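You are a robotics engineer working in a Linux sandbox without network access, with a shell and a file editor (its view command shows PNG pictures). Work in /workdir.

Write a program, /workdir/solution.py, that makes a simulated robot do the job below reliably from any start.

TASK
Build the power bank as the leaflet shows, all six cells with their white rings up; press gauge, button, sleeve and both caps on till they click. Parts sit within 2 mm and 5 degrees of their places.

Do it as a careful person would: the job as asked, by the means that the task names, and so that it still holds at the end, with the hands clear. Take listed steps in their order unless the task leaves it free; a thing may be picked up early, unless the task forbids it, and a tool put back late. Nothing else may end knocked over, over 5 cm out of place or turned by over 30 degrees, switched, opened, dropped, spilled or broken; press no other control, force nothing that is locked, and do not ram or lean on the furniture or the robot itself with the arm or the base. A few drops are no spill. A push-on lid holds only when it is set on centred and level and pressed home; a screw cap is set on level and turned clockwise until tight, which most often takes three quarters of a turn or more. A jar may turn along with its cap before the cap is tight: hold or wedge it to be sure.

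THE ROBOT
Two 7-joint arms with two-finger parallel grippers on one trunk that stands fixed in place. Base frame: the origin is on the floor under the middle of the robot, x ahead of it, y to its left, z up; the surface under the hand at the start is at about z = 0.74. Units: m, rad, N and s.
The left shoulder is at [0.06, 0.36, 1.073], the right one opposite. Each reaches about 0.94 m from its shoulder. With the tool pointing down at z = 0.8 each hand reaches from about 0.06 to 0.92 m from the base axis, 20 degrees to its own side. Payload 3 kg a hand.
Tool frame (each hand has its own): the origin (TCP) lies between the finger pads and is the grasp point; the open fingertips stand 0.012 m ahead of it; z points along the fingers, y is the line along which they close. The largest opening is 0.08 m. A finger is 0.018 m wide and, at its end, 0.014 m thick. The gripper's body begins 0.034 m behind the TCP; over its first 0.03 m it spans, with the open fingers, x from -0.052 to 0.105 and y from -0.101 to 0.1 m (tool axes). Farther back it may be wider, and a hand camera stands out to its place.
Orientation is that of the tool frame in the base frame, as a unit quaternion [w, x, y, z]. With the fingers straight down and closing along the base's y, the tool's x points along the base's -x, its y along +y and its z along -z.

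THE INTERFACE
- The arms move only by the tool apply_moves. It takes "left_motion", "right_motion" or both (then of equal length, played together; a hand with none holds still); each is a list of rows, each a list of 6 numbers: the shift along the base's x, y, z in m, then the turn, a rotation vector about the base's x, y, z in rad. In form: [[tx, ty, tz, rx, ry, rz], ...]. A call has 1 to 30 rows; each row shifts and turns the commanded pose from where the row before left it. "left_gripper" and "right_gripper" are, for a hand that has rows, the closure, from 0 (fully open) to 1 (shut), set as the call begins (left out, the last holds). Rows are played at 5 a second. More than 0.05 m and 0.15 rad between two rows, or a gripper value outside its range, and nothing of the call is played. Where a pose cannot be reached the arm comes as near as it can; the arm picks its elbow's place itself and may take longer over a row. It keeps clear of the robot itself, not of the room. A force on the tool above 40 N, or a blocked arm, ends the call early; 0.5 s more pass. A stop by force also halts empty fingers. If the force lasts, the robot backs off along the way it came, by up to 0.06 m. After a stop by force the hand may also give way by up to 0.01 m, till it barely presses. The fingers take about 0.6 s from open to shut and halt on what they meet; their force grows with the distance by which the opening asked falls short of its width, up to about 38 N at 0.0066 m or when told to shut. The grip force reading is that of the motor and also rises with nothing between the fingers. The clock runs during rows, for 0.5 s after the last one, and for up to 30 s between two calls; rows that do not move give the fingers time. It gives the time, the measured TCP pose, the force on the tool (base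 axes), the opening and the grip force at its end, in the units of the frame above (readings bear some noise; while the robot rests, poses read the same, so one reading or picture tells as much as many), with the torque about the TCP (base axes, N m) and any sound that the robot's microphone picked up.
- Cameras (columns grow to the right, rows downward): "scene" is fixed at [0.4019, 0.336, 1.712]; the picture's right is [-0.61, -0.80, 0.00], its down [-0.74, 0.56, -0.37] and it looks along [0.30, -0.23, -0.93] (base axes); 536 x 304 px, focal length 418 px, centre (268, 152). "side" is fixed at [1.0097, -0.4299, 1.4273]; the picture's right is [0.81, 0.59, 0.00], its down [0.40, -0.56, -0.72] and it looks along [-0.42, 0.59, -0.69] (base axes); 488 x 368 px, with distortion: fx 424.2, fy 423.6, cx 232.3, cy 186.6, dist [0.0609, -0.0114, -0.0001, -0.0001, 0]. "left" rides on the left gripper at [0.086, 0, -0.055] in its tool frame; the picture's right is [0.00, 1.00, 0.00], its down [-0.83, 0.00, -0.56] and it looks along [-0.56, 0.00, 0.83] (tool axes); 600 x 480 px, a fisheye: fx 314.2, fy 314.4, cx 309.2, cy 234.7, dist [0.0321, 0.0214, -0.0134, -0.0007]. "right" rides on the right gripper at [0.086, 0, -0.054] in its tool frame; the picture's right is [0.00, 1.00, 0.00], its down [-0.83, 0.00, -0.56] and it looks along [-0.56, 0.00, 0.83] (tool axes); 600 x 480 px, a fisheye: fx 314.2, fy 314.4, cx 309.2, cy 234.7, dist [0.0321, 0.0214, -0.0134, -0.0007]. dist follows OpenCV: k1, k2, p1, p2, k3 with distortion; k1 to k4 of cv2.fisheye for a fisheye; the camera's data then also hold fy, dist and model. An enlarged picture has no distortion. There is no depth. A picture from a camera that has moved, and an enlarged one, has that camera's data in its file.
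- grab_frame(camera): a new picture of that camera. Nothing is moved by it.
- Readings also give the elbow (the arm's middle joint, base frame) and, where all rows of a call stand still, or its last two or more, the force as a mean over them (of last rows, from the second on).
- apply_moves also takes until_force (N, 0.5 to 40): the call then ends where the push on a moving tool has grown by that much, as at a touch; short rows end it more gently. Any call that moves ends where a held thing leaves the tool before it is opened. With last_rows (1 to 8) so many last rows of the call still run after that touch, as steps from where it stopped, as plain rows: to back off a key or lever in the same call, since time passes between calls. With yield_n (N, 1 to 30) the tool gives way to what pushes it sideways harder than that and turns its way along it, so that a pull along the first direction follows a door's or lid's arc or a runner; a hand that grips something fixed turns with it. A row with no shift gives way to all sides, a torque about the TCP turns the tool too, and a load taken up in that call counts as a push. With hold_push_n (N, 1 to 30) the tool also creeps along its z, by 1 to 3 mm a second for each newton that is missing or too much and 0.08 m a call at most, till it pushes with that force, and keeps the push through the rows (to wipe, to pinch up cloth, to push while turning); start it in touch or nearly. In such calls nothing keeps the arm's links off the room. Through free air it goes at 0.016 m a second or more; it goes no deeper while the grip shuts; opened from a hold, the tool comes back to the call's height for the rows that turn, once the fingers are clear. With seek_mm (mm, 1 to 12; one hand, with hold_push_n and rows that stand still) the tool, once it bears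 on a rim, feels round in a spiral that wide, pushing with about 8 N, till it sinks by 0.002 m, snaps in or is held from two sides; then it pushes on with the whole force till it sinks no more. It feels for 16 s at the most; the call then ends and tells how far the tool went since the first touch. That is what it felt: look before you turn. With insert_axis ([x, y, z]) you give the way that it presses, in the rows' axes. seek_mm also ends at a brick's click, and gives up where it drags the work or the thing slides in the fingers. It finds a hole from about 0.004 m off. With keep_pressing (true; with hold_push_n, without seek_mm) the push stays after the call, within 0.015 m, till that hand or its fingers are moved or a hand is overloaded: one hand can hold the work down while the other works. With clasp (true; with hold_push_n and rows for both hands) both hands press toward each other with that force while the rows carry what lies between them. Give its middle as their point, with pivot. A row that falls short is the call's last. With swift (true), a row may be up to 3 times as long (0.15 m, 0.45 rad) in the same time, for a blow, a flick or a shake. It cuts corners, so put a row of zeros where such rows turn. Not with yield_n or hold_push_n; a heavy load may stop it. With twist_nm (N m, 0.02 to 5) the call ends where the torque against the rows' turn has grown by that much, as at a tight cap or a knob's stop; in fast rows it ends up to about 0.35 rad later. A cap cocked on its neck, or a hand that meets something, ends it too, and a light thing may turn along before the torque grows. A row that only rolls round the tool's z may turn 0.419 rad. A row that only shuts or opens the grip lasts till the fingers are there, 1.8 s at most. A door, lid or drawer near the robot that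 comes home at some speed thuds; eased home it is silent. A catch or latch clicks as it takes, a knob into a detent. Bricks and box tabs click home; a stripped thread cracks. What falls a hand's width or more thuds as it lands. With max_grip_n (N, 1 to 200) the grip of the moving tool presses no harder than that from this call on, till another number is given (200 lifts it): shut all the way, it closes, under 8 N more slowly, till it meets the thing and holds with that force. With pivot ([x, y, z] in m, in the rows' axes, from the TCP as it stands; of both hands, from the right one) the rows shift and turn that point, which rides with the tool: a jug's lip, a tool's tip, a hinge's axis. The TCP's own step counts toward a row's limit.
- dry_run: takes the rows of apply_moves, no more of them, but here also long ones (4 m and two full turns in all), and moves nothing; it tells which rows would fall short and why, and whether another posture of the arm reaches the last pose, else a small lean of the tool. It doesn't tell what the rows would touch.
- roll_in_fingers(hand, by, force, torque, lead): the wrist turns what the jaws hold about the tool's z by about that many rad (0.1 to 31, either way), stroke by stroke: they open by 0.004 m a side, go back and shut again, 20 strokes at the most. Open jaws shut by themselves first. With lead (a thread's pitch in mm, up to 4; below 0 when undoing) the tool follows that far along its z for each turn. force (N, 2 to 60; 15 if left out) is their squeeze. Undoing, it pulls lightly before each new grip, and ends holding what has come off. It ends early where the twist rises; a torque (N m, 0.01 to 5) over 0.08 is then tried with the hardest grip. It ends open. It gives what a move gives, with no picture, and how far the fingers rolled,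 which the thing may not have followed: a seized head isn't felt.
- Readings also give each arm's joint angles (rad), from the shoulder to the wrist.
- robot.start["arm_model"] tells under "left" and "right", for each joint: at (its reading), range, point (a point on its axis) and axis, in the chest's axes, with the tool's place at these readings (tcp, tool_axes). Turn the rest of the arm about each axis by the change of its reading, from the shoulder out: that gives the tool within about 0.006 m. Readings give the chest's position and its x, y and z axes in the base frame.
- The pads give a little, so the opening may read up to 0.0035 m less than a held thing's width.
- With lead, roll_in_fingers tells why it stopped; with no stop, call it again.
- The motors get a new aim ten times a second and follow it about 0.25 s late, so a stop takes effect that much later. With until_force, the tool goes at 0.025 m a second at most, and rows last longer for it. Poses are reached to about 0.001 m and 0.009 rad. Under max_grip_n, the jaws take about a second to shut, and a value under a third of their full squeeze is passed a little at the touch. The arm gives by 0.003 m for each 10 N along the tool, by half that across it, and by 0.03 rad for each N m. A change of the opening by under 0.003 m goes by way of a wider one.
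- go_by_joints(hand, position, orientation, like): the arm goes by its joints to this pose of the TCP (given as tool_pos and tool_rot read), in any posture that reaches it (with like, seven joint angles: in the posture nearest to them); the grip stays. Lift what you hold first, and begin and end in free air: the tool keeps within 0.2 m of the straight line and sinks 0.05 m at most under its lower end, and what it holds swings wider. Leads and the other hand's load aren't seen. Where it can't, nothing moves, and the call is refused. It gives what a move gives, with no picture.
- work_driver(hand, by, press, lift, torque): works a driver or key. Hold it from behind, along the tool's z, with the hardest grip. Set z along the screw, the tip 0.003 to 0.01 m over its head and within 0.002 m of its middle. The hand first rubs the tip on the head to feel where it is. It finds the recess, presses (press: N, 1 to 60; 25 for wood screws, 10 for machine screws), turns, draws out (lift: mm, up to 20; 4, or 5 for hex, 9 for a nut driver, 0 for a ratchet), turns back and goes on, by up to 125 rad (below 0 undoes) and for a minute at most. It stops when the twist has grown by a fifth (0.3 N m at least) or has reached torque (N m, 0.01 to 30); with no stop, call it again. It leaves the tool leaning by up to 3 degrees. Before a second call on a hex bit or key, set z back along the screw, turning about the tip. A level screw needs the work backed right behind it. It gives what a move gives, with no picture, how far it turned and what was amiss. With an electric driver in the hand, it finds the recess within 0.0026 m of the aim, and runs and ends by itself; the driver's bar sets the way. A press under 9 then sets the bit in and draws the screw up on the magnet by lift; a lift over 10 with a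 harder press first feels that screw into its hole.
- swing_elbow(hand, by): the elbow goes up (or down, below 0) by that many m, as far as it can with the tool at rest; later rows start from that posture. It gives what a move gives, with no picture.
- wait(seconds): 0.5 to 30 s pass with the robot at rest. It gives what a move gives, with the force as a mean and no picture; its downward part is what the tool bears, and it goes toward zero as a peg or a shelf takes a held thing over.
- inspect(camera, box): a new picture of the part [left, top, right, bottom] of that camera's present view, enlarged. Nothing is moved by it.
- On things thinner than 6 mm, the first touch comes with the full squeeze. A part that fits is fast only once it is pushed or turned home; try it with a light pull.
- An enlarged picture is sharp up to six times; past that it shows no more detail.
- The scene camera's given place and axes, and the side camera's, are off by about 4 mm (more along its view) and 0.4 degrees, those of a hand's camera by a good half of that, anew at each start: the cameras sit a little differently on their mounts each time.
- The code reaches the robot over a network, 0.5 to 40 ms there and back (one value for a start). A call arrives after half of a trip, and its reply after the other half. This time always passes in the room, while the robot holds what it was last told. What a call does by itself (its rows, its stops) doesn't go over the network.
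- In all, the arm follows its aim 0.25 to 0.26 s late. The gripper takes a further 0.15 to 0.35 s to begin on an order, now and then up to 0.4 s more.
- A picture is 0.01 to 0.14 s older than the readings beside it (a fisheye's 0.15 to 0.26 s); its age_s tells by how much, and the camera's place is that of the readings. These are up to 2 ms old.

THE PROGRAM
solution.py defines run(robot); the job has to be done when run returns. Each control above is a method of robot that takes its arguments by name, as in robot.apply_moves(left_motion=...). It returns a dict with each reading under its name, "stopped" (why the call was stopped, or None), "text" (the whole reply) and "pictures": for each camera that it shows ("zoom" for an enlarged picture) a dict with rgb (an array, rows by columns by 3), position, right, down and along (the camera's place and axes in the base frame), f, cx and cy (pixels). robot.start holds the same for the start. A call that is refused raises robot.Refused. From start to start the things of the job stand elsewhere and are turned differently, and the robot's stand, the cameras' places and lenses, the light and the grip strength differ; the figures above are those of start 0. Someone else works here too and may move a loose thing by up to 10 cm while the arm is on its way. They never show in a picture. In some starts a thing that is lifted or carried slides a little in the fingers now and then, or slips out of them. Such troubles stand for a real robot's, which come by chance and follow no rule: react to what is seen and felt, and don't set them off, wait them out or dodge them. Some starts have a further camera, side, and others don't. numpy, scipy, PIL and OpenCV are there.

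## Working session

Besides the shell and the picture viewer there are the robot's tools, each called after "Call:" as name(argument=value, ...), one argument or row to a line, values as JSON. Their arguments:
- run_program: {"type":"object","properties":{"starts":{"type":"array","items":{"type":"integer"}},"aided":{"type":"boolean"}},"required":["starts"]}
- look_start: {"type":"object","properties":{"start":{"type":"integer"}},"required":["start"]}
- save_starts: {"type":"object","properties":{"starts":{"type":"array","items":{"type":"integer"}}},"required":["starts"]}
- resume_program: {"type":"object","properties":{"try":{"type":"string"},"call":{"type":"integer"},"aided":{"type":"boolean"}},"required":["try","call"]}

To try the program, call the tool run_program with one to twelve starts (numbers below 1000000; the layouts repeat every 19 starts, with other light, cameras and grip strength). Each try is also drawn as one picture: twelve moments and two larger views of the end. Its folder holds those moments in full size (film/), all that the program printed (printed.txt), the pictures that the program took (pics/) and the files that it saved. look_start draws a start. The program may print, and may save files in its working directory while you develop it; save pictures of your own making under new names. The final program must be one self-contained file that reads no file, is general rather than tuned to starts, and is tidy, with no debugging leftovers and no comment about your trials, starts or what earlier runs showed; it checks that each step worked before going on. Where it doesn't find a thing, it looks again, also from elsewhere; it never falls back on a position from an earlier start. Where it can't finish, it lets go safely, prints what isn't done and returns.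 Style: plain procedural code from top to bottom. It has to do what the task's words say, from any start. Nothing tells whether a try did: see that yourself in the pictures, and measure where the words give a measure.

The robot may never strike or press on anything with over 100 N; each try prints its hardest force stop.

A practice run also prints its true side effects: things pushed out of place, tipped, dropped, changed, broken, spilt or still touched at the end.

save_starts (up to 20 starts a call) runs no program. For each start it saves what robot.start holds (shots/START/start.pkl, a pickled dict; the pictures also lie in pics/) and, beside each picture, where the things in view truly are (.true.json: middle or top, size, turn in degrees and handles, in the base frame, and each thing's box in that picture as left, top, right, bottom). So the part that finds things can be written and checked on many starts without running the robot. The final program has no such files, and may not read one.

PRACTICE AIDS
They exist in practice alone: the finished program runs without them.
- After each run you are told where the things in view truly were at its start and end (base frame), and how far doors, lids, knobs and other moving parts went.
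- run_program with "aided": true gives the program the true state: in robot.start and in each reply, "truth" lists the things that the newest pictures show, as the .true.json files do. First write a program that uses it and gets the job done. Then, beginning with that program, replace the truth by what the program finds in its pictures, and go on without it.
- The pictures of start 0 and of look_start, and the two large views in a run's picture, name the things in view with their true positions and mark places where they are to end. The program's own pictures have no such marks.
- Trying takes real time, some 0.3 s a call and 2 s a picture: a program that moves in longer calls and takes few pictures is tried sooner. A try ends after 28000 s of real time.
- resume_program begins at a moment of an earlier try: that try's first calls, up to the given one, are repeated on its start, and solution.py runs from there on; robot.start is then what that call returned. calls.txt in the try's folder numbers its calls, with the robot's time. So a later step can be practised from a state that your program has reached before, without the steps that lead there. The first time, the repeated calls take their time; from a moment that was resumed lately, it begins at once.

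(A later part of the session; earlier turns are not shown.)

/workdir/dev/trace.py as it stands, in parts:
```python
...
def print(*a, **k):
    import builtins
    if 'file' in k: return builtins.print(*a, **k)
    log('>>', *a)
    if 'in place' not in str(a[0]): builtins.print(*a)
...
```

```bash
cd /workdir; cat dev/lg.sh dev/mv.sh; for s in 50 51 52 53 55 56 57 59 62 63; do echo "== $s"; grep -E '##|STEP 1[2-6]|END' runs/028_start$s/log.txt | sed 's/the microphone//; s/==== //' | awk '{$2=""; print}' | cut -c1-70 | tr '\n' ';' | cut -c1-900; echo; done
```

```text
#!/bin/sh
# usage: lg.sh run from to [all]
awk -v a=$2 -v b=$3 '$1>=a && $1<=b' /workdir/runs/$1/log.txt | grep -v '^ *[0-9]* *[0-9.]*     \(cell tray\|board tray\|leaflet\)' | { [ -n "$4" ] && cat || grep -v "refine\|  grip (\|let_go done\|set_down done"; } | cut -c1-${W:-190}
#!/bin/sh
awk -v a=$2 -v b=$3 '$1>=a && $1<=b' /workdir/runs/$1/moves.txt | sed 's/stops so far: [0-9]*, the hardest at [0-9]* N//; s/(\(left\|right\) hand): the force on the tool//; s/; the command.*//; s/changed by as much as was asked/F/' | cut -c1-${W:-150}
== 50
524  STEP 12 gauge real 1837;577  ## heard: snap;583  STEP 13 button real 1978;629  ## heard: snap;635  STEP 14 sleeve real 2113;660  ## heard: snap;666  STEP 15 top cap real 2221;698  ## heard: snap;708  ## heard: pop;724  ## heard: snap;726  STEP 16 dust cap real 2415;768  ## heard: pop;844  STEP 16 dust cap real 3044;991  END real 3794;

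== 51
588  STEP 12 gauge real 1880;613  ## heard: snap;619  STEP 13 button real 1987;651  ## heard: snap;657  STEP 14 sleeve real 2094;706  ## heard: snap;712  STEP 15 top cap real 2237;750  ## heard: snap;768  ## heard: pop;774  ## heard: snap;776  STEP 16 dust cap real 2453;817  ## heard: pop;905  STEP 16 dust cap real 3187;1068  END real 3956;

== 52
590  STEP 12 gauge real 2147;618  ## heard: snap;624  STEP 13 button real 2252;668  STEP 13 button real 2379;715  ## heard: snap;721  STEP 14 sleeve real 2540;749  ## heard: snap;755  STEP 15 top cap real 2630;786  ## heard: snap;791  STEP 16 dust cap real 2731;856  ## heard: pop;929  STEP 16 dust cap real 3259;970  ## heard: pop;982  ## heard: snap;1016  ## heard: snap;1030  ## heard: pop;1044  ## heard: snap;1064  ## heard: pop;1075  ## heard: snap;1090  ## heard: pop;1119  ## heard: snap, pop;1145  ## heard: pop;1146  ## heard: snap;1151  END real 4445;

== 53
540  STEP 12 gauge real 1671;563  ## heard: snap;569  STEP 13 button real 1750;593  ## heard: snap;599  STEP 14 sleeve real 1834;625  ## heard: snap;631  STEP 15 top cap real 1924;678  ## heard: snap;682  STEP 16 dust cap real 2081;729  ## heard: pop;734  ## heard: snap;743  ## heard: snap;746  END real 2371;

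== 55
453  STEP 12 gauge real 1520;475  ## heard: snap;481  STEP 13 button real 1603;504  ## heard: snap;510  STEP 14 sleeve real 1683;534  ## heard: snap;541  STEP 15 top cap real 1772;584  ## heard: snap;589  STEP 16 dust cap real 1964;663  ## heard: pop, snap;674  ## heard: snap;679  END real 2438;

== 56
435  STEP 12 gauge real 1368;457  ## heard: snap;463  STEP 13 button real 1453;531  ## heard: snap;554  STEP 14 sleeve real 1826;610  ## heard: snap;616  STEP 15 top cap real 2001;676  ## heard: snap;683  ## heard: pop;703  ## heard: snap;705  STEP 16 dust cap real 2392;794  STEP 16 dust cap real 2641;837  ## heard: pop;955  STEP 16 dust cap real 3282;1000  END real 3424;

== 57
466  STEP 12 gauge real 1579;517  ## heard: snap;523  STEP 13 button real 1719;546  ## heard: snap;552  STEP 14 sleeve real 1809;612  ## heard: snap;618  STEP 15 top cap real 2005;688  ## heard: snap, pop;695  ## heard: snap;697  STEP 16 dust cap real 2320;745  ## heard: pop;759  ## heard: snap;790  ## heard: snap;793  END real 2783;

== 59
444  STEP 12 gauge real 1522;491  ## heard: snap;497  STEP 13 button real 1661;520  ## heard: snap;526  STEP 14 sleeve real 1750;561  ## heard: snap;567  STEP 15 top cap real 1878;594  ## heard: snap;599  STEP 16 dust cap real 1971;633  ## heard: pop;704  STEP 16 dust cap real 2767;862  END real 3523;

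== 62
960  STEP 12 gauge real 2993;1007  ## heard: snap;1013  STEP 13 button real 3126;1045  ## heard: snap;1051  STEP 14 sleeve real 3231;1078  ## heard: snap;1085  END real 3320;

== 63
567  STEP 12 gauge real 1819;609  STEP 12 gauge real 1944;662  ## heard: snap;668  STEP 13 button real 2123;692  ## heard: snap;699  STEP 14 sleeve real 2216;749  ## heard: snap;755  STEP 15 top cap real 2375;801  ## heard: snap;806  ## heard: pop;823  ## heard: snap;825  STEP 16 dust cap real 2625;881  STEP 16 dust cap real 2776;922  ## heard: pop;1027  END real 3580;
```

```bash
cd /workdir && W=170 dev/lg.sh 028_start50 726 800 all | head -60; W=125 dev/mv.sh 028_start50 745 800 | cut -c1-5,13-
```

```text
 726 1062.2 INSERT top cap (623.02 -90.97 825.25) yaw 0.98 tilt 0.19 err [ 0.  -1.  -0.7] yaw 1.0 T0   3.8s
 726 1062.2 >> The top cap is in place.
 726 1062.2 ==== STEP 16 dust cap real 2415
 726 1062.2 PLAN dust cap : dust cap left seat cost 0.1 from (714.68 83.38 745.02) yaw 159.39 tilt 0.00 to (622.36 -68.31 825.54) yaw -179.41 tilt 0.10 w 12 m 0.006 tool 
 732 1071.5   refine dust cap [732] NEAR s=0.80 n=251 (713.09 83.72 744.55) yaw 157.56 tilt 0.29
 732 1071.5   refine dust cap [732] LEVEL s=0.80 n=257 (713.09 83.76 745.01) yaw 157.44 tilt 0.00
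 734 1075.3   refine dust cap [732, 734] LOOSE s=0.65 n=496 (713.20 83.87 746.06) yaw 156.82 tilt 0.54
 734 1075.3   refine dust cap [732, 734] LEVEL s=0.65 n=498 (713.02 83.67 745.01) yaw 156.71 tilt 0.00
 734 1075.3 EXAMINE dust cap (713.02 83.67 745.01) yaw 156.71 tilt 0.00  flat  0.5s
 734 1075.3 PLAN dust cap : dust cap left seat cost -0.1 from (713.02 83.67 745.01) yaw 156.71 tilt 0.00 to (622.36 -68.31 825.54) yaw 0.59 tilt 0.10 w 12 m 0.006 tool (7
 738 1080.2   refine dust cap [732, 734, 738] NEAR s=0.52 n=741 (713.20 83.76 745.36) yaw 157.00 tilt 0.59
 738 1080.2   refine dust cap [732, 734, 738] LEVEL s=0.44 n=726 (714.48 83.19 745.04) yaw 157.86 tilt 0.00
 738 1080.2   refine dust cap [738] NEAR s=0.82 n=227 (715.08 84.42 744.33) yaw 157.01 tilt 1.05
 744 1088.7 TAKE dust cap (715.55 83.39 755.23) yaw 156.74 tilt 1.00    0.6s
 747 1096.3       refine dust cap [747]  s=0.49 n=106 (624.27 -144.58 922.19) yaw 0.72 tilt 0.17
 747 1096.3       refine dust cap [747] SLID s=0.46 n=109 (623.96 -140.60 923.73) yaw 1.00 tilt 7.77
 747 1096.3     grip (-0.55 0.37 23.44) yaw -89.94 tilt 0.08
 748 1096.3     refine foot+green+grey+cell+cell+cell [748] LEVEL s=0.69 n=960 (622.26 -89.56 745.30) yaw 0.24 tilt 0.17
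 752 1101.8       refine dust cap [752]  s=0.46 n=107 (620.35 -66.10 838.72) yaw 0.12 tilt 0.20
 752 1101.8       refine dust cap [752] SLID s=0.44 n=108 (620.32 -66.04 838.78) yaw -0.11 tilt 0.31
 752 1101.8     grip (-0.38 0.39 23.31) yaw -89.89 tilt 0.13
 752 1101.8     refine blue+top cap [752] STEADY s=0.34 n=129 (622.22 -90.43 819.42) yaw 0.02 tilt 0.13
 752 1101.8   AIM dust cap (620.35 -66.10 838.72) yaw 0.12 tilt 0.20    1.3s
 759 1110.3   feel_in done True
 761 1113.4   let_go done 
 768 1123.1     ## heard: pop
 784 1138.5   press_home done 
 787 1140.4     refine foot+green+grey+cell+cell+cell [785, 787]  s=0.53 n=1557 (623.76 -90.95 745.35) yaw -0.16 tilt 0.16
 787 1140.4     refine dust cap [785, 787] STEADY s=0.50 n=426 (623.67 -67.94 825.64) yaw 0.72 tilt 0.13
 787 1140.4     refine dust cap [785, 787] ASKEW s=0.77 n=472 (623.60 -67.48 827.63) yaw 0.56 tilt 0.08
 787 1140.4   SITS_RIGHT dust cap (623.60 -67.48 827.63) yaw 0.56 tilt 0.08   False 1.5s
 745 l move<travel<go_over<aim 3 (714.80 83.80 781.20) yaw 66.74 tilt 0.99 F [ 0.5  0.5 -0.2] gap 10.9/40 q0.6 
 746 l move<travel<go_over<aim 29 (624.60 -144.80 945.90) yaw -89.11 tilt 0.16 F [-0.3 -0.3  0.4] gap 10.9/40 q0.6 
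 749 l move<travel<aim<<genexpr> 8 (620.80 -66.50 872.10) yaw -89.35 tilt 0.16 F [ 0.4 -0.5  0.5] gap 10.9/40 q0.5 
 750 l move<travel<aim<<genexpr> 4 (620.80 -66.50 862.30) yaw -89.84 tilt 0.16 F [0.1 0.2 0.8] gap 10.9/40 q0.5 
 751 l move<aim<<genexpr><insert 3 (620.80 -66.50 862.40) yaw -89.84 tilt 0.16 F [0.5 0.5 0.2] gap 10.9/40 q0.5 
 753 l feel_in<<genexpr><insert 3 (620.50 -66.40 857.30) yaw -89.84 tilt 0.16 F [-1.   0.3  0.5] gap 10.9/40 q0.5 
 754 l lower<feel_in<<genexpr><insert 13 (622.00 -66.40 853.50) yaw -89.84 tilt 0.41 F [0.2 0.6 2. ] gap 10.9/40 q0.5 
 755 l bear_down<feel_in<<genexpr><insert 2 (621.70 -67.50 853.40) yaw -89.84 tilt 0.41 F [1.6 0.5 2.7] gap 10.9/40 q0
 756 l bear_down<feel_in<<genexpr><insert 2 (621.70 -67.60 853.00) yaw -89.84 tilt 0.41 F [-0.2 -0.2  1.1] gap 10.9/40
 757 l bear_down<feel_in<<genexpr><insert 2 (621.70 -67.60 852.90) yaw -89.84 tilt 0.41 F [0.3 0.4 2.7] gap 10.9/40 q0
 758 l bear_down<feel_in<<genexpr><insert 2 (621.90 -67.80 852.40) yaw -89.84 tilt 0.32 F [-1.1  0.6  3.9] gap 10.9/39
 759 l bear_down<feel_in<<genexpr><insert 2 (621.80 -67.70 850.30) yaw -89.84 tilt 0.41 F [ 1.1 -0.4  0. ] gap 10.9/40
 760 l let_go<insert 5 (621.80 -67.50 849.90) yaw -89.84 tilt 0.41 F [-0.5  0.   0.7] gap 24.0/0 q0.5 
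 761 l move<let_go<insert 4 (621.40 -66.90 865.60) yaw -89.84 tilt 0.41 F [-0.3 -0.9  0.1] gap 24.0/0 q0.5 
 762 l move<travel<press_home<insert 3 (621.80 -66.70 870.50) yaw -89.84 tilt 0.41 F [-0.3 -0.2  0.5] gap 24.0/0 q0.5 
 763 l move<travel<press_home<insert 5 (622.40 -67.00 870.50) yaw -89.84 tilt 0.16 F [0.1 0.1 0.6] gap 24.0/0 q0.5 
 764 l press_home<insert 5 (622.40 -66.90 869.50) yaw -89.84 tilt 0.16 F [-0.6 -0.2  0.5] gap 0.1/31 q0.5 
 765 l lower<press_home<insert 14 (621.90 -66.70 857.40) yaw -89.84 tilt 0.16 F [-0.1 -0.2  0.8] gap 0.1/31 q0.5 stopp
 766 l bear_down<press_home<insert 2 (621.90 -66.70 857.30) yaw -89.84 tilt 0.16 F [-0.1  0.6  2.6] gap 0.1/31 q0.5 
 767 l bear_down<press_home<insert 2 (621.90 -66.70 857.30) yaw -89.84 tilt 0.16 F [0.7 0.7 2.2] gap 0.1/30 q0.5 
 768 l bear_down<press_home<insert 2 (622.40 -66.70 857.10) yaw -89.84 tilt 0.11 F [0.  0.4 4.5] gap 0.1/31 q0.5 heard
 769 l bear_down<press_home<insert 2 (622.50 -66.80 857.00) yaw -89.84 tilt 0.26 F [-0.8  1.   6.9] gap 0.1/31 q0.5 
 770 l bear_down<press_home<insert 2 (622.60 -66.90 857.00) yaw -89.84 tilt 0.26 F [-0.4  1.3  6.1] gap 0.1/31 q0.5 
 771 l bear_down<press_home<insert 2 (622.60 -66.90 857.00) yaw -89.84 tilt 0.26 F [-0.8  0.4  5.9] gap 0.1/31 q0.5 
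 772 l bear_down<press_home<insert 2 (622.40 -67.00 857.00) yaw -89.84 tilt 0.36 F [ 0.  -0.3  7. ] gap 0.1/30 q0.5 
 773 l bear_down<press_home<insert 2 (622.50 -67.10 857.00) yaw -89.68 tilt 0.36 F [0.4 1.  8.4] gap 0.1/31 q0.5 
 774 l bear_down<press_home<insert 2 (622.50 -67.20 857.00) yaw -89.68 tilt 0.36 F [-0.2  1.8 11.2] gap 0.1/31 q0.5 
 775 l bear_down<press_home<insert 2 (622.50 -67.20 856.90) yaw -89.84 tilt 0.36 F [-0.7  0.6 11.9] gap 0.1/31 q0.5 
 776 l bear_down<press_home<insert 2 (622.50 -67.10 856.90) yaw -89.84 tilt 0.36 F [ 0.1 -0.8 10.6] gap 0.1/31 q0.5 
 777 l bear_down<press_home<insert 2 (622.40 -67.00 856.90) yaw -89.84 tilt 0.47 F [ 0.8 -1.2 12.1] gap 0.1/30 q0.5 
 778 l bear_down<press_home<insert 2 (622.60 -67.10 856.90) yaw -89.84 tilt 0.47 F [-1.7  0.5 12.6] gap 0.1/30 q0.5 
 779 l bear_down<press_home<insert 2 (622.80 -67.10 856.80) yaw -89.84 tilt 0.47 F [-1.3  1.3 14.2] gap 0.1/30 q0.5 
 780 l bear_down<press_home<insert 2 (622.90 -67.20 856.90) yaw -89.84 tilt 0.47 F [-0.2  0.  10.4] gap 0.1/31 q0.5 
 781 l bear_down<press_home<insert 2 (622.90 -67.20 856.90) yaw -89.84 tilt 0.58 F [ 0.2  1.1 14.9] gap 0.1/31 q0.5 
 782 l bear_down<press_home<insert 2 (623.40 -67.60 856.70) yaw -89.84 tilt 0.58 F [-1.5  1.5 15.2] gap 0.1/31 q0.5 
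 783 l move<press_home<insert 5 (621.90 -67.80 870.80) yaw -89.84 tilt 0.16 F [-0.5  0.3  0.2] gap 0.1/31 q0.5 
 784 l move<press_home<insert 3 (622.40 -67.50 875.10) yaw -90.16 tilt 0.32 F [ 0.2 -0.9  0.8] gap 0.1/31 q0.5 
 786 l move<travel<go_over<sits_right 6 (623.80 -127.10 927.70) yaw -90.16 tilt 0.32 F [ 0.6 -0.4 -0.5] gap 40.1/0 q0.
 788 l move<travel<press_home<insert 7 (623.60 -67.40 870.70) yaw -90.16 tilt 0.32 F [-0.6 -1.2 -0.2] gap 40.1/0 q0.5 
 789 l press_home<insert 5 (623.60 -67.40 870.70) yaw -90.16 tilt 0.32 F [-0.8 -0.6  0.5] gap 0.0/32 q0.5 
 790 l lower<press_home<insert 14 (623.20 -67.50 857.20) yaw -90.16 tilt 0.32 F [-0.4 -0.1  0. ] gap 0.0/32 q0.5 stopp
 791 l bear_down<press_home<insert 2 (622.60 -67.40 857.10) yaw -90.16 tilt 0.26 F [0.3 0.5 2.9] gap 0.0/31 q0.5 
 792 l bear_down<press_home<insert 2 (622.50 -67.40 857.10) yaw -90.16 tilt 0.26 F [ 0.2 -0.8  2.2] gap 0.0/31 q0.5 
 793 l bear_down<press_home<insert 2 (622.60 -67.40 857.10) yaw -90.16 tilt 0.26 F [-0.4  0.9  4.1] gap 0.0/31 q0.5 
 794 l bear_down<press_home<insert 2 (622.80 -67.60 857.00) yaw -90.16 tilt 0.26 F [-0.6  0.3  6.7] gap 0.0/31 q0.5 
 795 l bear_down<press_home<insert 2 (623.00 -67.40 857.00) yaw -90.32 tilt 0.41 F [-1.4  0.7  7.4] gap 0.0/31 q0.5 
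 796 l bear_down<press_home<insert 2 (623.10 -67.40 856.90) yaw -90.32 tilt 0.41 F [-1.3  0.6  7.3] gap 0.0/31 q0.5 
 797 l bear_down<press_home<insert 2 (623.40 -67.40 857.10) yaw -90.16 tilt 0.51 F [-2.1 -0.7 11.2] gap 0.0/31 q0.5 
 798 l bear_down<press_home<insert 2 (623.30 -67.50 857.00) yaw -90.16 tilt 0.47 F [-0.1  1.5 12.1] gap 0.0/31 q0.5 
 799 l bear_down<press_home<insert 2 (623.80 -67.60 857.00) yaw -90.32 tilt 0.51 F [-2.   0.7 11.2] gap 0.0/31 q0.5 
 800 l bear_down<press_home<insert 2 (623.80 -67.70 857.00) yaw -90.16 tilt 0.58 F [-1.   0.6 12.5] gap 0.0/32 q0.5 
```

```bash
cd /workdir && W=170 dev/mv.sh 028_start50 688 726 | awk '{$2="";$3=""; print}' | sed 's/<<genexpr>//; s/<insert//; s/yaw [-0-9.]* //; s/ q[0-9.]* / /' | cut -c1-120; echo; W=170 dev/mv.sh 028_start59 586 599 | awk '{$2="";$3=""; print}' | sed 's/<<genexpr>//; s/<insert//; s/yaw [-0-9.]* //; s/ q[0-9.]* / /' | cut -c1-120; for s in 50 51 52 53 55 56 57 59 63; do grep -h 'INSERT top cap\|INSERT sleeve' runs/028_start$s/log.txt | cut -c1-130 | sed "s/^/$s /"; done
```

```text
689   feel_in 3 (622.60 -91.70 853.80) tilt 0.73 F [-0.2 0.2 -0.2] gap 72.2/40 q0.5
690   lower<feel_in 19 (622.30 -90.90 842.60) tilt 0.83 F [-0.5 1.8 -0.8] gap 72.2/40 stopped in row 17 F
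691   bear_down<feel_in 2 (622.40 -91.00 842.80) tilt 0.83 F [ 1. 0.8 -0.2] gap 72.2/40 q0.5
692   bear_down<feel_in 2 (622.50 -91.00 842.10) tilt 0.73 F [0.6 1.4 0.4] gap 72.2/40 q0.5
693   let_go 5 (622.50 -91.00 842.10) tilt 0.73 F [-1.1 0.7 -0.4] gap 80.1/0 q0.5
694   move<let_go 4 (622.30 -91.90 855.00) tilt 0.73 F [-0.1 -0.4 0.5] gap 80.1/0 q0.5
695   move<travel<press_home 3 (622.10 -91.80 860.60) tilt 0.73 F [-0.9 0.1 -0.2] gap 80.1/0 q0.5
696   move<travel<press_home 5 (621.00 -91.60 860.30) tilt 0.32 F [-0.3 0.3 0.2] gap 80.1/0 q0.5
697   press_home 5 (621.00 -91.60 860.30) tilt 0.32 F [-1. 1. 0.] gap 0.0/31 q0.5
698   lower<press_home 14 (621.20 -91.40 846.40) tilt 0.32 F [ 0.2 -0.6 1.4] gap 0.0/31 heard: snap | stopped in row 12 
699   bear_down<press_home 2 (621.20 -91.40 846.30) tilt 0.32 F [ 0.1 -0.3 2.4] gap 0.0/32 q0.5
700   bear_down<press_home 2 (621.20 -91.40 846.30) tilt 0.32 F [ 0.7 -0.6 2.3] gap 0.0/31 q0.5
701   bear_down<press_home 2 (621.30 -91.30 846.20) tilt 0.41 F [-1.2 -0.6 5.1] gap 0.0/31 q0.5
702   bear_down<press_home 2 (621.40 -91.30 846.20) tilt 0.41 F [-0.3 -0.2 4.5] gap 0.0/31 q0.5
703   bear_down<press_home 2 (621.60 -91.20 846.10) tilt 0.41 F [-1.7 -0.6 6.3] gap 0.0/32 q0.5
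704   bear_down<press_home 2 (621.60 -91.10 846.10) tilt 0.41 F [-1. 0. 6.4] gap 0.0/31 q0.5
705   bear_down<press_home 2 (621.70 -91.00 846.10) tilt 0.41 F [-0.6 -1.2 5.7] gap 0.0/31 q0.5
706   bear_down<press_home 2 (621.30 -91.10 846.00) tilt 0.51 F [0.8 0.8 8.6] gap 0.0/31 q0.5
707   bear_down<press_home 2 (621.30 -91.20 846.00) tilt 0.51 F [0.6 0.6 8.6] gap 0.0/31 q0.5
708   bear_down<press_home 2 (621.80 -91.20 845.90) tilt 0.51 F [-1.4 -1.4 11.3] gap 0.0/31 heard: pop
709   bear_down<press_home 2 (622.00 -91.00 845.90) tilt 0.51 F [-1.5 -1.1 10.3] gap 0.0/31 q0.5
710   bear_down<press_home 2 (621.80 -91.00 845.80) tilt 0.51 F [ 0.1 0.4 12.2] gap 0.0/31 q0.5
711   bear_down<press_home 2 (621.90 -90.90 845.80) tilt 0.51 F [-1. 0.3 12.2] gap 0.0/31 q0.5
712   bear_down<press_home 2 (622.00 -90.80 845.70) tilt 0.51 F [-0.5 -0.4 13.4] gap 0.0/31 q0.5
713   bear_down<press_home 2 (622.10 -90.70 845.60) tilt 0.62 F [-1.4 -1. 16.1] gap 0.0/31 q0.5
714   move<press_home 5 (620.70 -92.60 861.70) tilt 0.41 F [-0.6 0.4 -0.4] gap 0.0/31 q0.5
715   move<press_home 3 (621.10 -91.20 865.30) tilt 0.26 F [ 0.2 -0.4 -0.5] gap 0.0/31 q0.5
717   move<travel<go_over<sits_right 7 (573.30 -90.90 961.40) tilt 0.32 F [0.3 0.1 0.5] gap 39.8/0 q0.6
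719   move<travel<push_sleeve_down<close_joints 17 (624.30 -91.10 871.90) tilt 0.26 F [ 0.3 -0.1 0. ] gap 65.8/0 q0.3
720   move<push_sleeve_down<close_joints 9 (623.50 -90.80 816.20) tilt 0.26 F [-0.3 0.5 -0.4] gap 65.8/0 q0.3
721   push_sleeve_down<close_joints 7 (623.50 -90.80 816.40) tilt 0.11 F [ 0.3 0. -0.9] gap 52.1/40 q0.3
722   push_sleeve_down<close_joints 3 (623.50 -90.80 816.30) tilt 0.11 F [-0.1 0.7 0.2] gap 52.1/40 q0.3
723   bear_down<push_sleeve_down<close_joints 2 (623.70 -90.30 816.00) tilt 0.00 F [-0.3 -1.5 1.5] gap 52.1/40 q0.3
724   bear_down<push_sleeve_down<close_joints 2 (623.60 -90.60 815.30) tilt 0.11 F [-2.6 -1.2 3. ] gap 52.1/40 heard: sn
725   push_sleeve_down<close_joints 5 (623.60 -90.60 815.30) tilt 0.11 F [ 0.1 -0.4 -0.4] gap 66.4/0 q0.3
726   move<push_sleeve_down<close_joints 7 (624.10 -91.30 870.20) tilt 0.11 F [ 0.5 0.3 -0.4] gap 66.4/0 q0.3

586   move<travel<aim 4 (630.50 -96.20 858.80) tilt 0.16 F [-0.9 0. -0.7] gap 72.0/43 q0.5
587   move<aim 3 (630.50 -96.20 858.80) tilt 0.16 F [0. 0.4 0.2] gap 72.0/43 q0.5
589   feel_in 3 (631.00 -95.70 853.70) tilt 0.16 F [ 0.5 -0.3 -0.6] gap 72.0/43 q0.5
590   lower<feel_in 18 (631.20 -96.00 843.70) tilt 0.16 F [-0.4 -2.2 0.8] gap 72.0/43 stopped in row 17 F
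591   bear_down<feel_in 2 (631.20 -96.00 843.50) tilt 0.00 F [-0.4 -1.8 2.4] gap 72.0/44 q0.5
592   bear_down<feel_in 2 (631.20 -96.10 843.30) tilt 0.00 F [-0.2 -1.2 0.1] gap 72.0/43 q0.5
593   bear_down<feel_in 2 (631.50 -96.70 842.40) tilt 0.11 F [-0.1 1. 2.8] gap 72.0/43 q0.5
594   let_go 5 (631.30 -96.70 841.30) tilt 0.11 F [-0.8 -0.7 -0.6] gap 80.1/0 heard: snap
595   move<let_go 4 (631.70 -96.50 856.40) tilt 0.11 F [0.8 0.6 0.4] gap 80.1/0 q0.5
597   move<travel<go_over<sits_right 3 (631.50 -96.50 860.60) tilt 0.11 F [ 0.3 -0.2 0. ] gap 80.1/0 q0.6
598   move<travel<go_over<sits_right 7 (584.50 -85.60 960.30) tilt 0.11 F [-0.3 -0.1 0. ] gap 80.1/0 q0.7
50  666  974.0 INSERT sleeve (620.89 -89.87 749.16) yaw -0.04 tilt 0.06 err [-1.1  0.1  0.2] yaw -0.0 T0 flat  3.8s
50  726 1062.2 INSERT top cap (623.02 -90.97 825.25) yaw 0.98 tilt 0.19 err [ 0.  -1.  -0.7] yaw 1.0 T0   3.8s
51  712 1045.9 INSERT sleeve (780.15 150.86 744.22) yaw -104.88 tilt 0.08 err [ 0.1 -0.2  0.2] yaw 0.1 T0   3.6s
51  776 1137.4 INSERT top cap (781.04 151.42 820.37) yaw 75.31 tilt 0.23 err [ 0.  -0.6 -0.6] yaw 0.3 T0 flat  3.9s
52  755 1142.8 INSERT sleeve (708.76 -36.71 749.10) yaw 89.96 tilt 0.11 err [ 0.8 -0.8  0.1] yaw -0.0 T0 flat  3.8s
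52  791 1195.1 INSERT top cap (706.16 -35.46 825.32) yaw 90.12 tilt 0.08 err [-1.8  0.5 -0.7] yaw 0.1 T0   3.6s
53  631  891.3 INSERT sleeve (631.14 159.15 744.23) yaw 89.85 tilt 0.01 err [0.1 0.2 0.2] yaw -0.2 T0 flat  3.6s
53  682  961.9 INSERT top cap (632.09 158.84 820.19) yaw -90.14 tilt 0.03 err [ 0.1 -1.2  0.2] yaw -0.1 T0   3.9s
55  541  765.1 INSERT sleeve (711.21 14.42 749.42) yaw 60.95 tilt 0.08 err [0.2 0.4 0.4] yaw -0.0 T0   3.9s
55  589  832.4 INSERT top cap (711.11 15.23 825.31) yaw 61.06 tilt 0.08 err [0.1 0.2 0.3] yaw 0.1 T0   4.0s
56  616  842.0 INSERT sleeve (778.20 144.75 743.98) yaw -120.57 tilt 0.16 err [ 0.1 -0.3 -0. ] yaw 0.4 T0 flat  3.9s
56  705  965.4 INSERT top cap (780.25 145.79 820.06) yaw 59.30 tilt 0.31 err [ 1.2  0.8 -0.9] yaw 0.3 T0 flat  4.3s
57  618  917.4 INSERT sleeve (673.76 -89.95 749.27) yaw 60.03 tilt 0.03 err [0.8 0.  0.3] yaw 0.0 T0 flat  3.9s
57  697 1049.0 INSERT top cap (673.53 -88.88 825.13) yaw 59.88 tilt 0.04 err [-0.5  0.1  0.1] yaw -0.1 T0   3.8s
59  567  805.8 INSERT sleeve (632.33 -96.47 749.33) yaw 164.26 tilt 0.13 err [0.2 0.6 0.3] yaw 0.3 T0   4.4s
59  599  846.1 INSERT top cap (631.39 -95.42 825.52) yaw -15.20 tilt 0.12 err [-0.6  1.6 -0.5] yaw -0.2 T0 flat  3.5s
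63  755 1130.8 INSERT sleeve (663.03 -91.65 749.15) yaw 178.60 tilt 0.11 err [-0.  -0.6  0.1] yaw -0.4 T0   3.8s
63  825 1230.0 INSERT top cap (664.82 -89.14 825.29) yaw -1.59 tilt 0.10 err [-0.2 -0.1 -0.7] yaw -0.6 T0 flat  3.9s
```

```bash
cd /workdir && cat > dev/mz.sh <<'E'
#!/bin/sh
# compact: call, function, z, force, heard
awk -v a=$2 -v b=$3 '$1>=a && $1<=b' /workdir/runs/$1/moves.txt | python3 -c "
import sys,re
last=None; out=[]
for l in sys.stdin:
    m=re.match(r'\s*(\d+)\s+\S+ (\w) (\S*) ?\d+ \((\S+) (\S+) (\S+)\) yaw (\S+) tilt (\S+) F \[(.*?)\] gap (\S+) q\S+(.*)',l)
    if not m: continue
    f=m[3].replace('move<','').replace('<<genexpr>','').replace('<insert','')
    F=[float(x) for x in m[9].split()]
    t='%.1f/%.0f'%(float(m[6]),F[2])+('*' if 'stopped' in m[11] else '')+''.join(' !'+w for w in ('snap','pop') if w in m[11])
    if f!=last: out.append('\n%s %s (%.1f %.1f) g%s:'%(m[1],f[:30],float(m[4]),float(m[5]),m[10])); last=f
    out.append(t)
print(' '.join(out))"
E
chmod +x dev/mz.sh; dev/mz.sh 028_start53 655 682;  dev/mz.sh 028_start55 560 589; dev/mz.sh 028_start57 640 697; dev/mz.sh 028_start52 775 791
```

```text
655 feel_in (631.7 159.2) g51.9/37: 848.8/-1 
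656 lower<feel_in (631.6 159.3) g51.9/37: 838.2/0* 
657 bear_down<feel_in (631.6 159.3) g51.9/38: 838.1/2 837.3/1 
659 let_go (631.8 159.0) g64.9/0: 836.8/0 850.8/0 
661 travel<press_home (631.3 158.3) g64.9/0: 855.4/1 855.0/-0 
663 press_home (631.7 158.5) g0.0/28: 854.9/1 
664 lower<press_home (631.8 159.0) g0.0/29: 841.4/2* 
665 bear_down<press_home (631.8 158.9) g0.0/29: 841.5/1 841.4/2 841.2/4 841.3/4 841.1/6 841.2/5 841.0/7 841.0/8 841.1/8 841.1/8 841.0/10 840.8/12 840.8/11 839.8/12 !snap 
679 press_home (630.9 158.1) g0.0/29: 858.0/0 
681 travel<go_over<sits_right (632.9 185.9) g39.7/0: 949.3/-0

560 travel<aim (711.7 12.5) g72.4/28: 864.9/1 859.0/-0 
562 aim (710.7 13.3) g72.4/28: 857.7/0 
564 feel_in (710.8 13.3) g72.4/28: 854.0/1 
565 lower<feel_in (711.4 14.6) g72.4/28: 841.7/4 
566 let_go (710.4 14.2) g80.1/0: 839.7/-1 855.6/-1 
568 travel<press_home (710.0 14.5) g80.1/0: 860.7/1 859.6/0 
570 press_home (710.2 14.6) g0.0/19: 859.6/-0 
571 lower<press_home (711.2 14.6) g0.0/19: 846.3/1* 
572 bear_down<press_home (710.7 14.9) g0.0/20: 846.3/2 846.2/2 846.1/4 846.0/5 846.0/6 846.0/6 846.0/7 845.9/6 845.8/10 845.8/9 845.8/12 845.8/10 844.7/11 !snap 
585 press_home (710.1 14.6) g0.0/20: 860.7/0 865.2/-0 
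588 travel<go_over<sits_right (728.3 42.3) g40.0/0: 956.7/-0

640 set_down (622.1 138.1) g51.8/33: 776.0/-0 
641 lower<set_down (622.1 138.2) g51.8/33: 759.7/-0 755.6/0* 
643 let_go<set_down (622.3 138.4) g63.7/0: 755.6/0 770.5/-0 
647 travel<go_over (622.6 138.4) g63.7/0: 777.9/0 873.9/1 873.9/1 
653 travel<take (621.7 144.0) g63.7/0: 769.7/-0 
655 take (620.9 143.6) g63.7/0: 756.8/-0 
656 settle<take (621.1 142.5) g63.7/0: 755.8/-1 755.8/-0 755.6/-0 
659 take (621.5 142.4) g51.7/33: 755.3/-0 766.7/-0 
661 travel<go_over<aim (621.7 142.9) g51.7/33: 780.2/-0 935.6/0 
665 travel<aim (674.7 -89.5) g51.7/33: 863.3/-0 858.5/1 
667 aim (674.2 -89.9) g51.7/34: 858.5/0 
669 feel_in (673.2 -90.2) g51.7/33: 853.4/-0 
670 lower<feel_in (673.5 -89.8) g51.7/34: 841.7/1* 
671 let_go (673.5 -89.8) g64.7/0: 841.7/-0 856.0/-1 
673 travel<press_home (673.7 -90.0) g64.7/0: 860.2/0 860.7/0 
675 press_home (674.0 -89.9) g0.1/26: 859.8/0 
676 lower<press_home (674.2 -90.0) g0.1/26: 846.2/0* 
677 bear_down<press_home (674.2 -90.0) g0.1/26: 846.2/1 846.0/2 845.9/5 845.9/4 845.8/5 845.8/8 845.7/8 845.7/9 845.7/9 845.7/9 845.8/11 844.8/10 !snap !pop 
689 press_home (673.2 -90.2) g0.1/26: 864.1/0 
691 travel<go_over<sits_right (696.7 -48.5) g40.0/0: 958.0/0 
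693 travel<push_sleeve_down<close_ (672.5 -86.9) g65.8/0: 871.3/1 
694 push_sleeve_down<close_joints (672.9 -87.7) g65.8/0: 815.6/-1 815.7/3 !snap 815.1/0 870.5/1

775 travel<go_over<aim (661.0 -38.3) g52.0/28: 933.3/-0 
778 travel<aim (706.8 -36.3) g52.0/28: 865.4/0 860.1/-0 
780 aim (706.9 -35.4) g52.0/29: 859.1/-1 
782 feel_in (706.8 -35.1) g52.0/29: 854.8/0 
783 lower<feel_in (707.7 -36.1) g52.0/29: 843.3/0* 
784 bear_down<feel_in (707.2 -36.0) g52.0/29: 843.4/1 843.1/2 
786 let_go (707.3 -35.7) g63.6/0: 842.3/-1 !snap 856.8/0 
789 travel<go_over<sits_right (707.4 -34.1) g63.6/0: 861.4/-0 955.2/0
```

```bash
cd /workdir && cat dev/x5.py | head -75 | cut -c1-220; for d in runs/026_start4[01]; do ls $d | tr '\n' ' '; done; cat runs/026_start4[0137]/x*.txt 2>/dev/null | cut -c1-260 | head -60
```

```text
import glob
def xlog(*a):
    with open('x.txt','a') as f: print('%4d'%TR['n'],*a,file=f)
def where(tag):
    r = STATE['robot'].inspect(camera=STATE['hand'], box=[200, 200, 400, 400]); T={t['name']:t for t in r['truth']}
    h=[l for l in r['text'].split('\n') if 'heard' in l]
    xlog(tag, ' '.join('%s %s/%d' % (k[-4:], '-'.join(str(round(z*1e3)) for z in T[k]['foot_top_z']),T[k]['tilt']) for k in ('case foot','case sleeve','top cap') if k in T), h or '')
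def heard():
    return ''.join(' **'+l[7:].upper()+'** ' for l in STATE['reply']['text'].split('\n') if 'heard' in l)
def state(hand,z0,full=False):
    F=reading(hand,'contact_force'); Tq=reading(hand,'torque')
    return ('%.1f/%.0f'%(tool(hand)[2,3]*1e3-z0*1e3,F[2]))+(('(%.1f,%.1f;%.2f,%.2f)'%(F[0],F[1],Tq[0],Tq[1])) if full or heard() else '')+heard()
def press(hand,tag,limit,opening=0.0):
    cap=member('top cap'); fr=over_part(hand,cap['pose'],8,(90,270)); z0=fr[2,3]; out=[]
    travel(hand,shifted(fr,0.012*UP),opening); lower(hand,0.014,2,0.8*MM); out.append(state(hand,z0))
    for _ in range(40):
        if reading(hand,'contact_force')[2]>limit or heard(): break
        send(hand,[[0,0,-0.8*MM,0,0,0],STILL])
    out.append(state(hand,z0))
    send(hand,[[0,0,4*MM,0,0,0]]*5+[STILL]); out.append('up'+heard())
    xlog(tag,' '.join(o for o in out if o),'=>',STATE['clicks'])
def regrip(hand,tag,force,lift,tips):
    sl=member('sleeve'); fr=over_part(hand,sl['pose'],tips,(90,270)); z0=fr[2,3]; out=[]
    travel(hand,shifted(fr,(0.096-tips*MM)*UP),0.064); move(hand,[[fr]],8*MM,until_force=4); settle(hand,fr,.6*MM,1*MM)
    c=STATE['clicks']
    send(hand,[STILL]*7,opening=0,max_grip_n=force); out.append('grip %.0f '%reading(hand,'finger_force')+state(hand,z0,True))
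    if lift and STATE['clicks']==c: send(hand,[[0,0,lift/3,0,0,0]]*3+[STILL]*2); out.append('lift '+state(hand,z0))
    for _ in range(16):
        if reading(hand,'contact_force')[2]>9 or STATE['clicks']!=c or heard(): break
        send(hand,[[0,0,-0.7*MM,0,0,0],STILL])
    out.append('push '+state(hand,z0))
    send(hand,[STILL]*5,opening=0.064,max_grip_n=200); out.append('open '+heard())
    send(hand,[[0,0,12*MM,0,0,0]]*4+[STILL]); out.append(heard()); xlog(tag,' '.join(out),'=>',STATE['clicks'])
def run(robot):
    global member, insert
    os.makedirs('v', exist_ok=True); robot = Spy(robot)
    T={t['name']:t for t in robot.start['truth']}; best=[]
    for s in range(38,50):
        f=sorted(glob.glob('/workdir/runs/024_start%d/state*.pkl'%s), key=lambda f:int(f.split('state')[-1][:-4]))[0]
        S,no=pickle.load(open(f,'rb')); th={t['name']:t for t in S['things']}
        best.append((sum(norm(th[a]['pose'][:2,3]-T[b]['centre'][:2]) for a,b in (('foot','case foot'),('sleeve','case sleeve')) if b in T),s,S))
    _,s,S=min(best,key=lambda b:b[0]); begin(robot); aim0=STATE['aim']; STATE.update(S,aim=aim0)
    for t in STATE['things']: t['shape']=new_thing(t['name'],None)['shape']
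    for h in HANDS: move(h,[[HOME[h]]],opening=0.08)
    steps=leaflet_steps(); i=s-38; steps[15]['rest']=3.2*MM
    build([steps[0]])
    build([steps[0],steps[14]])
    T={t['name']:t for t in TR['truth']}; xlog('start',s,'sleeve-foot',(T['case sleeve']['yaw']-T['case foot']['yaw'])%360); where('sleeve on')
    sl=member('sleeve')
    fake=dict(member('foot'),name='blue',pose=sl['pose']@pose(rotation=yawed(np.pi*(i%2))),step={})
    member0=member
    member=lambda n: fake if n=='blue' else member0(n)
    def insert(step,plan):
        hand=plan['hand']; seated=aim(step,plan); feel_in(step,hand,seated); let_go(hand,ROOMY)
        plan['thing'].update(step=step,pose=member('sleeve')['pose']@plan['seat']); STATE['stack'].append(plan['thing'])
    c0=STATE['clicks']; build([steps[0],steps[14],steps[15]]); where('cap set, clicks %d'%(STATE['clicks']-c0)); h=STATE['hand']
    T={t['name']:t for t in TR['truth']}; xlog('cap-sleeve',(T['top cap']['yaw']-T['case sleeve']['yaw'])%360)
    V=[(12,0,55),(200,0,55),(12,0,66),(200,0,66)]; k=i
    try:
        if STATE['clicks']<2: press(h,'first',20)
        for cycle in range(5):
            if TR['n']>330: break
            if STATE['clicks']==2: press(h,'overload',30)
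            if STATE['clicks']==2: continue
            v=V[k%4]; k+=1
            for attempt in range(3):
                regrip(h,'  regrip %s'%(v,),v[0],3*MM*(attempt>0),v[2])
                if STATE['clicks']==2: break
                press(h,'  cap',15)
                if STATE['clicks']==2: break
            where('  end')
    except Exception: xlog(traceback.format_exc())
    log('END real %.0f' % (time.time() - TR['t0']))
calls.txt film film.png log.txt moves.txt pics printed.txt solution.py state27.pkl state3.pkl state63.pkl v x.txt calls.txt film film.png log.txt moves.txt pics printed.txt solution.py state2.pkl state28.pkl state71.pkl v x.txt   62 start 40 sleeve-foot 0.0
  63 sleeve on foot 745-755/0 eeve 749-829/0  cap 740-747/0 
  87 cap set, clicks 0 foot 745-755/0 eeve 749-829/0  cap 827-834/0 
  87 cap-sleeve 180.0
  91 first 1.2/1(-0.4,0.0;0.02,-0.01) **SNAP**  1.2/1(-0.4,0.0;0.02,-0.01) **SNAP**  up => 2
 105 overload 1.2/1 0.7/16(-1.6,-0.8;-0.07,0.08) **POP**  up => 1
 112   regrip (12, 0, 66) grip 11 -0.3/0(-0.6,-0.6;-0.02,0.01) **POP**  push -0.3/0(-0.6,-0.6;-0.02,0.01) **POP**  open   => 0
 115   cap 1.3/0(-0.6,0.2;0.01,0.01) **SNAP, SNAP**  1.3/0(-0.6,0.2;0.01,0.01) **SNAP, SNAP**  up => 2
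 116   end foot 745-755/0 eeve 749-829/0  cap 827-834/0 
 131 overload 1.0/1 0.7/16(-2.0,-0.7;-0.04,0.04) **POP**  up => 1
 137   regrip (200, 0, 66) grip 23 0.7/-0(-0.5,-0.9;0.02,0.02) **SNAP**  push 0.7/-0(-0.5,-0.9;0.02,0.02) **SNAP**  open   => 2
 138   end foot 745-755/0 eeve 749-829/0  cap 827-834/0 
 148 overload 1.1/0 0.8/12(-1.9,-0.4;-0.04,0.11) **POP**  up => 1
 154   regrip (12, 0, 55) grip 11 -0.1/-0(0.2,0.1;0.01,0.03) **SNAP**  push -0.1/-0(0.2,0.1;0.01,0.03) **SNAP**  open   => 2
 155   end foot 745-755/0 eeve 749-829/0  cap 827-834/0 
 165 overload 1.2/0 0.9/11(-3.4,-2.3;-0.09,0.11) **POP**  up => 1
 170   regrip (200, 0, 55) grip 24 1.0/3(0.3,-0.4;0.03,0.05) **SNAP**  push 1.0/3(0.3,-0.4;0.03,0.05) **SNAP**  open   => 2
 171   end foot 745-755/0 eeve 749-829/0  cap 827-834/0 
 197 overload 1.1/0 0.5/32 up **POP**  => 1
 208   regrip (12, 0, 66) grip 11 0.4/-0(1.3,-1.0;0.01,-0.01) push -0.6/4(3.0,0.2;-0.03,-0.10) **SNAP, POP**  open   => 1
 220   cap 1.2/1 -0.3/10(-1.6,-0.9;-0.07,0.03) **SNAP**  up => 2
 221   end foot 745-755/0 eeve 749-829/0  cap 826-833/0 
  70 start 41 sleeve-foot 180.0
  71 sleeve on foot 745-755/0 eeve 749-829/0  cap 745-752/0 
  96 cap set, clicks 0 foot 745-755/0 eeve 749-829/0  cap 827-834/0 
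  96 cap-sleeve 180.0
 109 first 0.7/1 -0.3/10(-1.4,1.3;0.03,0.02) **SNAP**  up => 2
 121 overload -0.1/0 -0.4/11(-3.1,-2.2;-0.07,0.07) **POP**  up => 1
 134   regrip (200, 0, 66) grip 25 0.3/-1(-0.5,-0.5;-0.03,-0.03) push 0.3/9(-3.2,0.5;-0.06,0.19) **SNAP**  open   => 2
 135   end foot 745-755/0 eeve 749-829/0  cap 826-833/0 
 147 overload 0.0/0 -0.3/10(-1.8,-1.8;-0.06,0.09) **POP**  up => 1
 154   regrip (12, 0, 55) grip 12 -0.3/-0(-0.6,0.1;-0.04,0.01) **SNAP**  push -0.3/-0(-0.6,0.1;-0.04,0.01) **SNAP**  open   => 2
 155   end foot 745-755/0 eeve 749-829/0  cap 826-833/0 
 165 overload -0.1/0 -0.2/8(-3.0,-1.3;-0.04,0.04) **POP**  up => 1
 171   regrip (200, 0, 55) grip 25 -0.4/0(0.2,0.5;-0.03,0.03) **SNAP**  push -0.4/0(0.2,0.5;-0.03,0.03) **SNAP**  open   => 2
 172   end foot 745-755/0 eeve 749-829/0  cap 826-833/0 
 193 overload 0.3/-0 -0.9/23(-2.2,-1.7;0.02,0.16) **POP**  up => 1
 200   regrip (12, 0, 66) grip 12 -0.4/0(0.1,0.7;0.00,-0.01) **POP**  push -0.4/0(0.1,0.7;0.00,-0.01) **POP**  open  **SNAP**   => 1
 207   cap 0.8/0 -0.1/3(0.5,1.0;-0.01,0.04) **SNAP**  up => 2
 208   end foot 745-755/0 eeve 749-829/0  cap 825-833/0 
 236 overload -0.2/0 -0.7/30 up => 2
  80 start 43 sleeve-foot 0.0
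  81 sleeve on foot 740-750/0 eeve 744-824/0  cap 745-752/0 
 105 cap set, clicks 0 foot 740-750/0 eeve 744-824/0  cap 822-829/0 
 105 cap-sleeve 180.0
 118 first 1.4/0 -0.4/10(0.2,0.6;-0.05,0.05) **SNAP, POP**  up => 1
 124   regrip (200, 0, 55) grip 41 -0.4/0(-0.4,0.5;0.00,-0.01) **SNAP**  push -0.4/0(-0.4,0.5;0.00,-0.01) **SNAP**  open   => 2
 125   end foot 740-750/0 eeve 744-824/0  cap 821-828/0 
 153 overload 0.2/1 -0.8/29(-1.2,-1.4;-0.09,0.02) **POP**  up => 1
 165   regrip (12, 0, 66) grip 11 -0.6/1(-0.1,-0.8;0.00,0.01) push -2.1/4(0.4,2.3;0.03,0.00) **SNAP**  open   => 2
 166   end foot 740-750/0 eeve 744-824/0  cap 821-828/0 
 174 overload -0.0/0 -0.4/8(0.5,-1.4;-0.12,-0.05) **POP**  up => 1
 188   regrip (200, 0, 66) grip 41 -0.0/3(0.8,0.5;-0.04,-0.02) push 0.1/10 open   => 1
 204   cap 1.1/0 -0.5/16 up => 1
 210   regrip (200, 0, 66) grip 41 -0.2/3(-0.4,0.7;0.03,0.12) **SNAP**  push -0.2/3(-0.4,0.7;0.03,0.12) **SNAP**  open   => 2
 211   end foot 740-750/0 eeve 744-824/0  cap 821-828/0 
 219 overload 0.2/1 -0.1/7(-0.2,-0.9;-0.06,0.02) **POP**  up => 1
 224   regrip (12, 0, 55) grip 12 -0.3/1(-0.3,0.2;0.02,0.02) **SNAP**  push -0.3/1(-0.3,0.2;0.02,0.02) **SNAP**  open   => 2
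 225   end foot 740-750/0 eeve 744-824/0  cap 821-828/0 
 244 overload -0.0/-1 -0.5/18(-1.1,0.1;0.03,0.18) **POP**  up => 1
```

```bash
cd /workdir && for r in runs/02[1-5]_start*; do grep -q 'STEP 16' $r/log.txt 2>/dev/null && { echo -n "${r#runs/} "; awk '/STEP 15/{f=1} f' $r/log.txt | grep -E '##|STEP 16|INSERT top|>> [TA]' | sed 's/.*## heard: //; s/.*STEP 16.*/|DUST|/; s/.*INSERT top cap ([^ ]* [^ ]* \([0-9.]*\)).*err \[.* \([-0-9.]*\) *\].*/cap(\1 err \2)/; s/.*>> The top cap is.*//; s/.*>> The dust cap is in.*/OK/; s/.*>> Trouble.*/TR/; s/.*>> .*//' | tr '\n' ' ' | cut -c1-200; echo; }; done; dev/mz.sh 028_start51 735 776; dev/mz.sh 028_start56 660 690;  dev/mz.sh 028_start63 785 810
```

```text
022_start8 
024_start40 snap cap(825.39 err -0.6)  |DUST| pop TR 


736 feel_in (779.4 151.2) g51.7/30: 849.5/-0 
737 lower<feel_in (780.6 151.4) g51.7/30: 841.6/1* 
738 bear_down<feel_in (780.6 151.3) g51.7/30: 841.1/-1 839.9/1 839.9/-0 838.8/-0 838.6/1 838.6/0 837.6/2 
745 let_go (779.9 152.0) g63.8/0: 836.4/-1 851.3/0 
747 travel<press_home (779.9 152.2) g63.8/0: 855.2/1 854.6/0 
749 press_home (779.4 150.6) g0.0/20: 854.7/0 
750 lower<press_home (780.2 150.0) g0.0/21: 841.3/0* !snap 
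751 bear_down<press_home (779.6 150.1) g0.0/20: 841.3/3 841.2/2 841.1/4 841.1/5 841.1/7 841.2/8 841.2/8 841.2/9 841.1/10 841.1/10 841.0/11 841.0/12 841.0/14 841.0/14 840.9/14 840.9/15 840.8/17 
768 press_home (781.0 150.4) g0.0/21: 859.5/-0 !pop 
770 travel<go_over<sits_right (765.8 103.5) g40.3/0: 956.9/0 
772 travel<push_sleeve_down<close_ (780.4 151.0) g66.0/0: 865.9/1 
773 push_sleeve_down<close_joints (780.7 149.9) g66.0/0: 811.5/0 811.7/-1 !snap 811.7/0 865.3/-0

660 bear_down<feel_in (778.5 145.2) g51.5/44: 841.2/6 
661 feel_in (778.6 145.4) g51.5/44: 841.7/2 
662 lower<feel_in (778.5 145.0) g51.5/44: 840.4/0* 
663 bear_down<feel_in (778.5 144.9) g51.5/44: 839.6/-0 839.7/1 839.1/1 838.4/-0 838.0/-0 838.0/0 837.7/3 
670 let_go (778.1 145.2) g64.5/0: 836.7/-0 851.5/-0 
672 travel<press_home (778.0 145.1) g64.5/0: 855.3/0 856.1/-1 855.3/0 
675 press_home (778.6 145.8) g0.1/34: 855.0/-0 
676 lower<press_home (778.7 145.1) g0.1/34: 841.3/1* !snap 
677 bear_down<press_home (778.7 145.1) g0.1/34: 841.3/1 841.2/3 841.2/2 841.1/4 841.1/4 841.1/6 840.9/8 !pop 840.9/8 840.9/7 840.8/8 840.8/9 840.7/11 840.7/12 840.7/12

785 bear_down<feel_in (661.9 -91.4) g72.2/25: 845.4/4 845.2/7 
787 feel_in (662.4 -90.7) g72.2/25: 845.8/2 
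788 lower<feel_in (663.4 -91.0) g72.2/24: 844.7/0* 
789 bear_down<feel_in (663.5 -90.7) g72.2/24: 843.8/0 844.0/-0 843.0/1 843.0/1 842.9/0 843.3/-0 841.9/-0 
796 let_go (663.6 -90.4) g80.0/0: 841.9/-0 855.6/-0 
798 travel<press_home (663.7 -90.6) g80.0/0: 861.4/-1 860.7/0 
800 press_home (662.8 -91.0) g0.0/19: 860.4/-0 
801 lower<press_home (663.4 -91.5) g0.0/20: 846.4/2* !snap 
802 bear_down<press_home (663.5 -91.1) g0.0/19: 846.3/3 846.3/3 846.2/4 846.2/4 846.0/6 !pop 845.9/7 845.9/10 845.8/9 845.8/9
```

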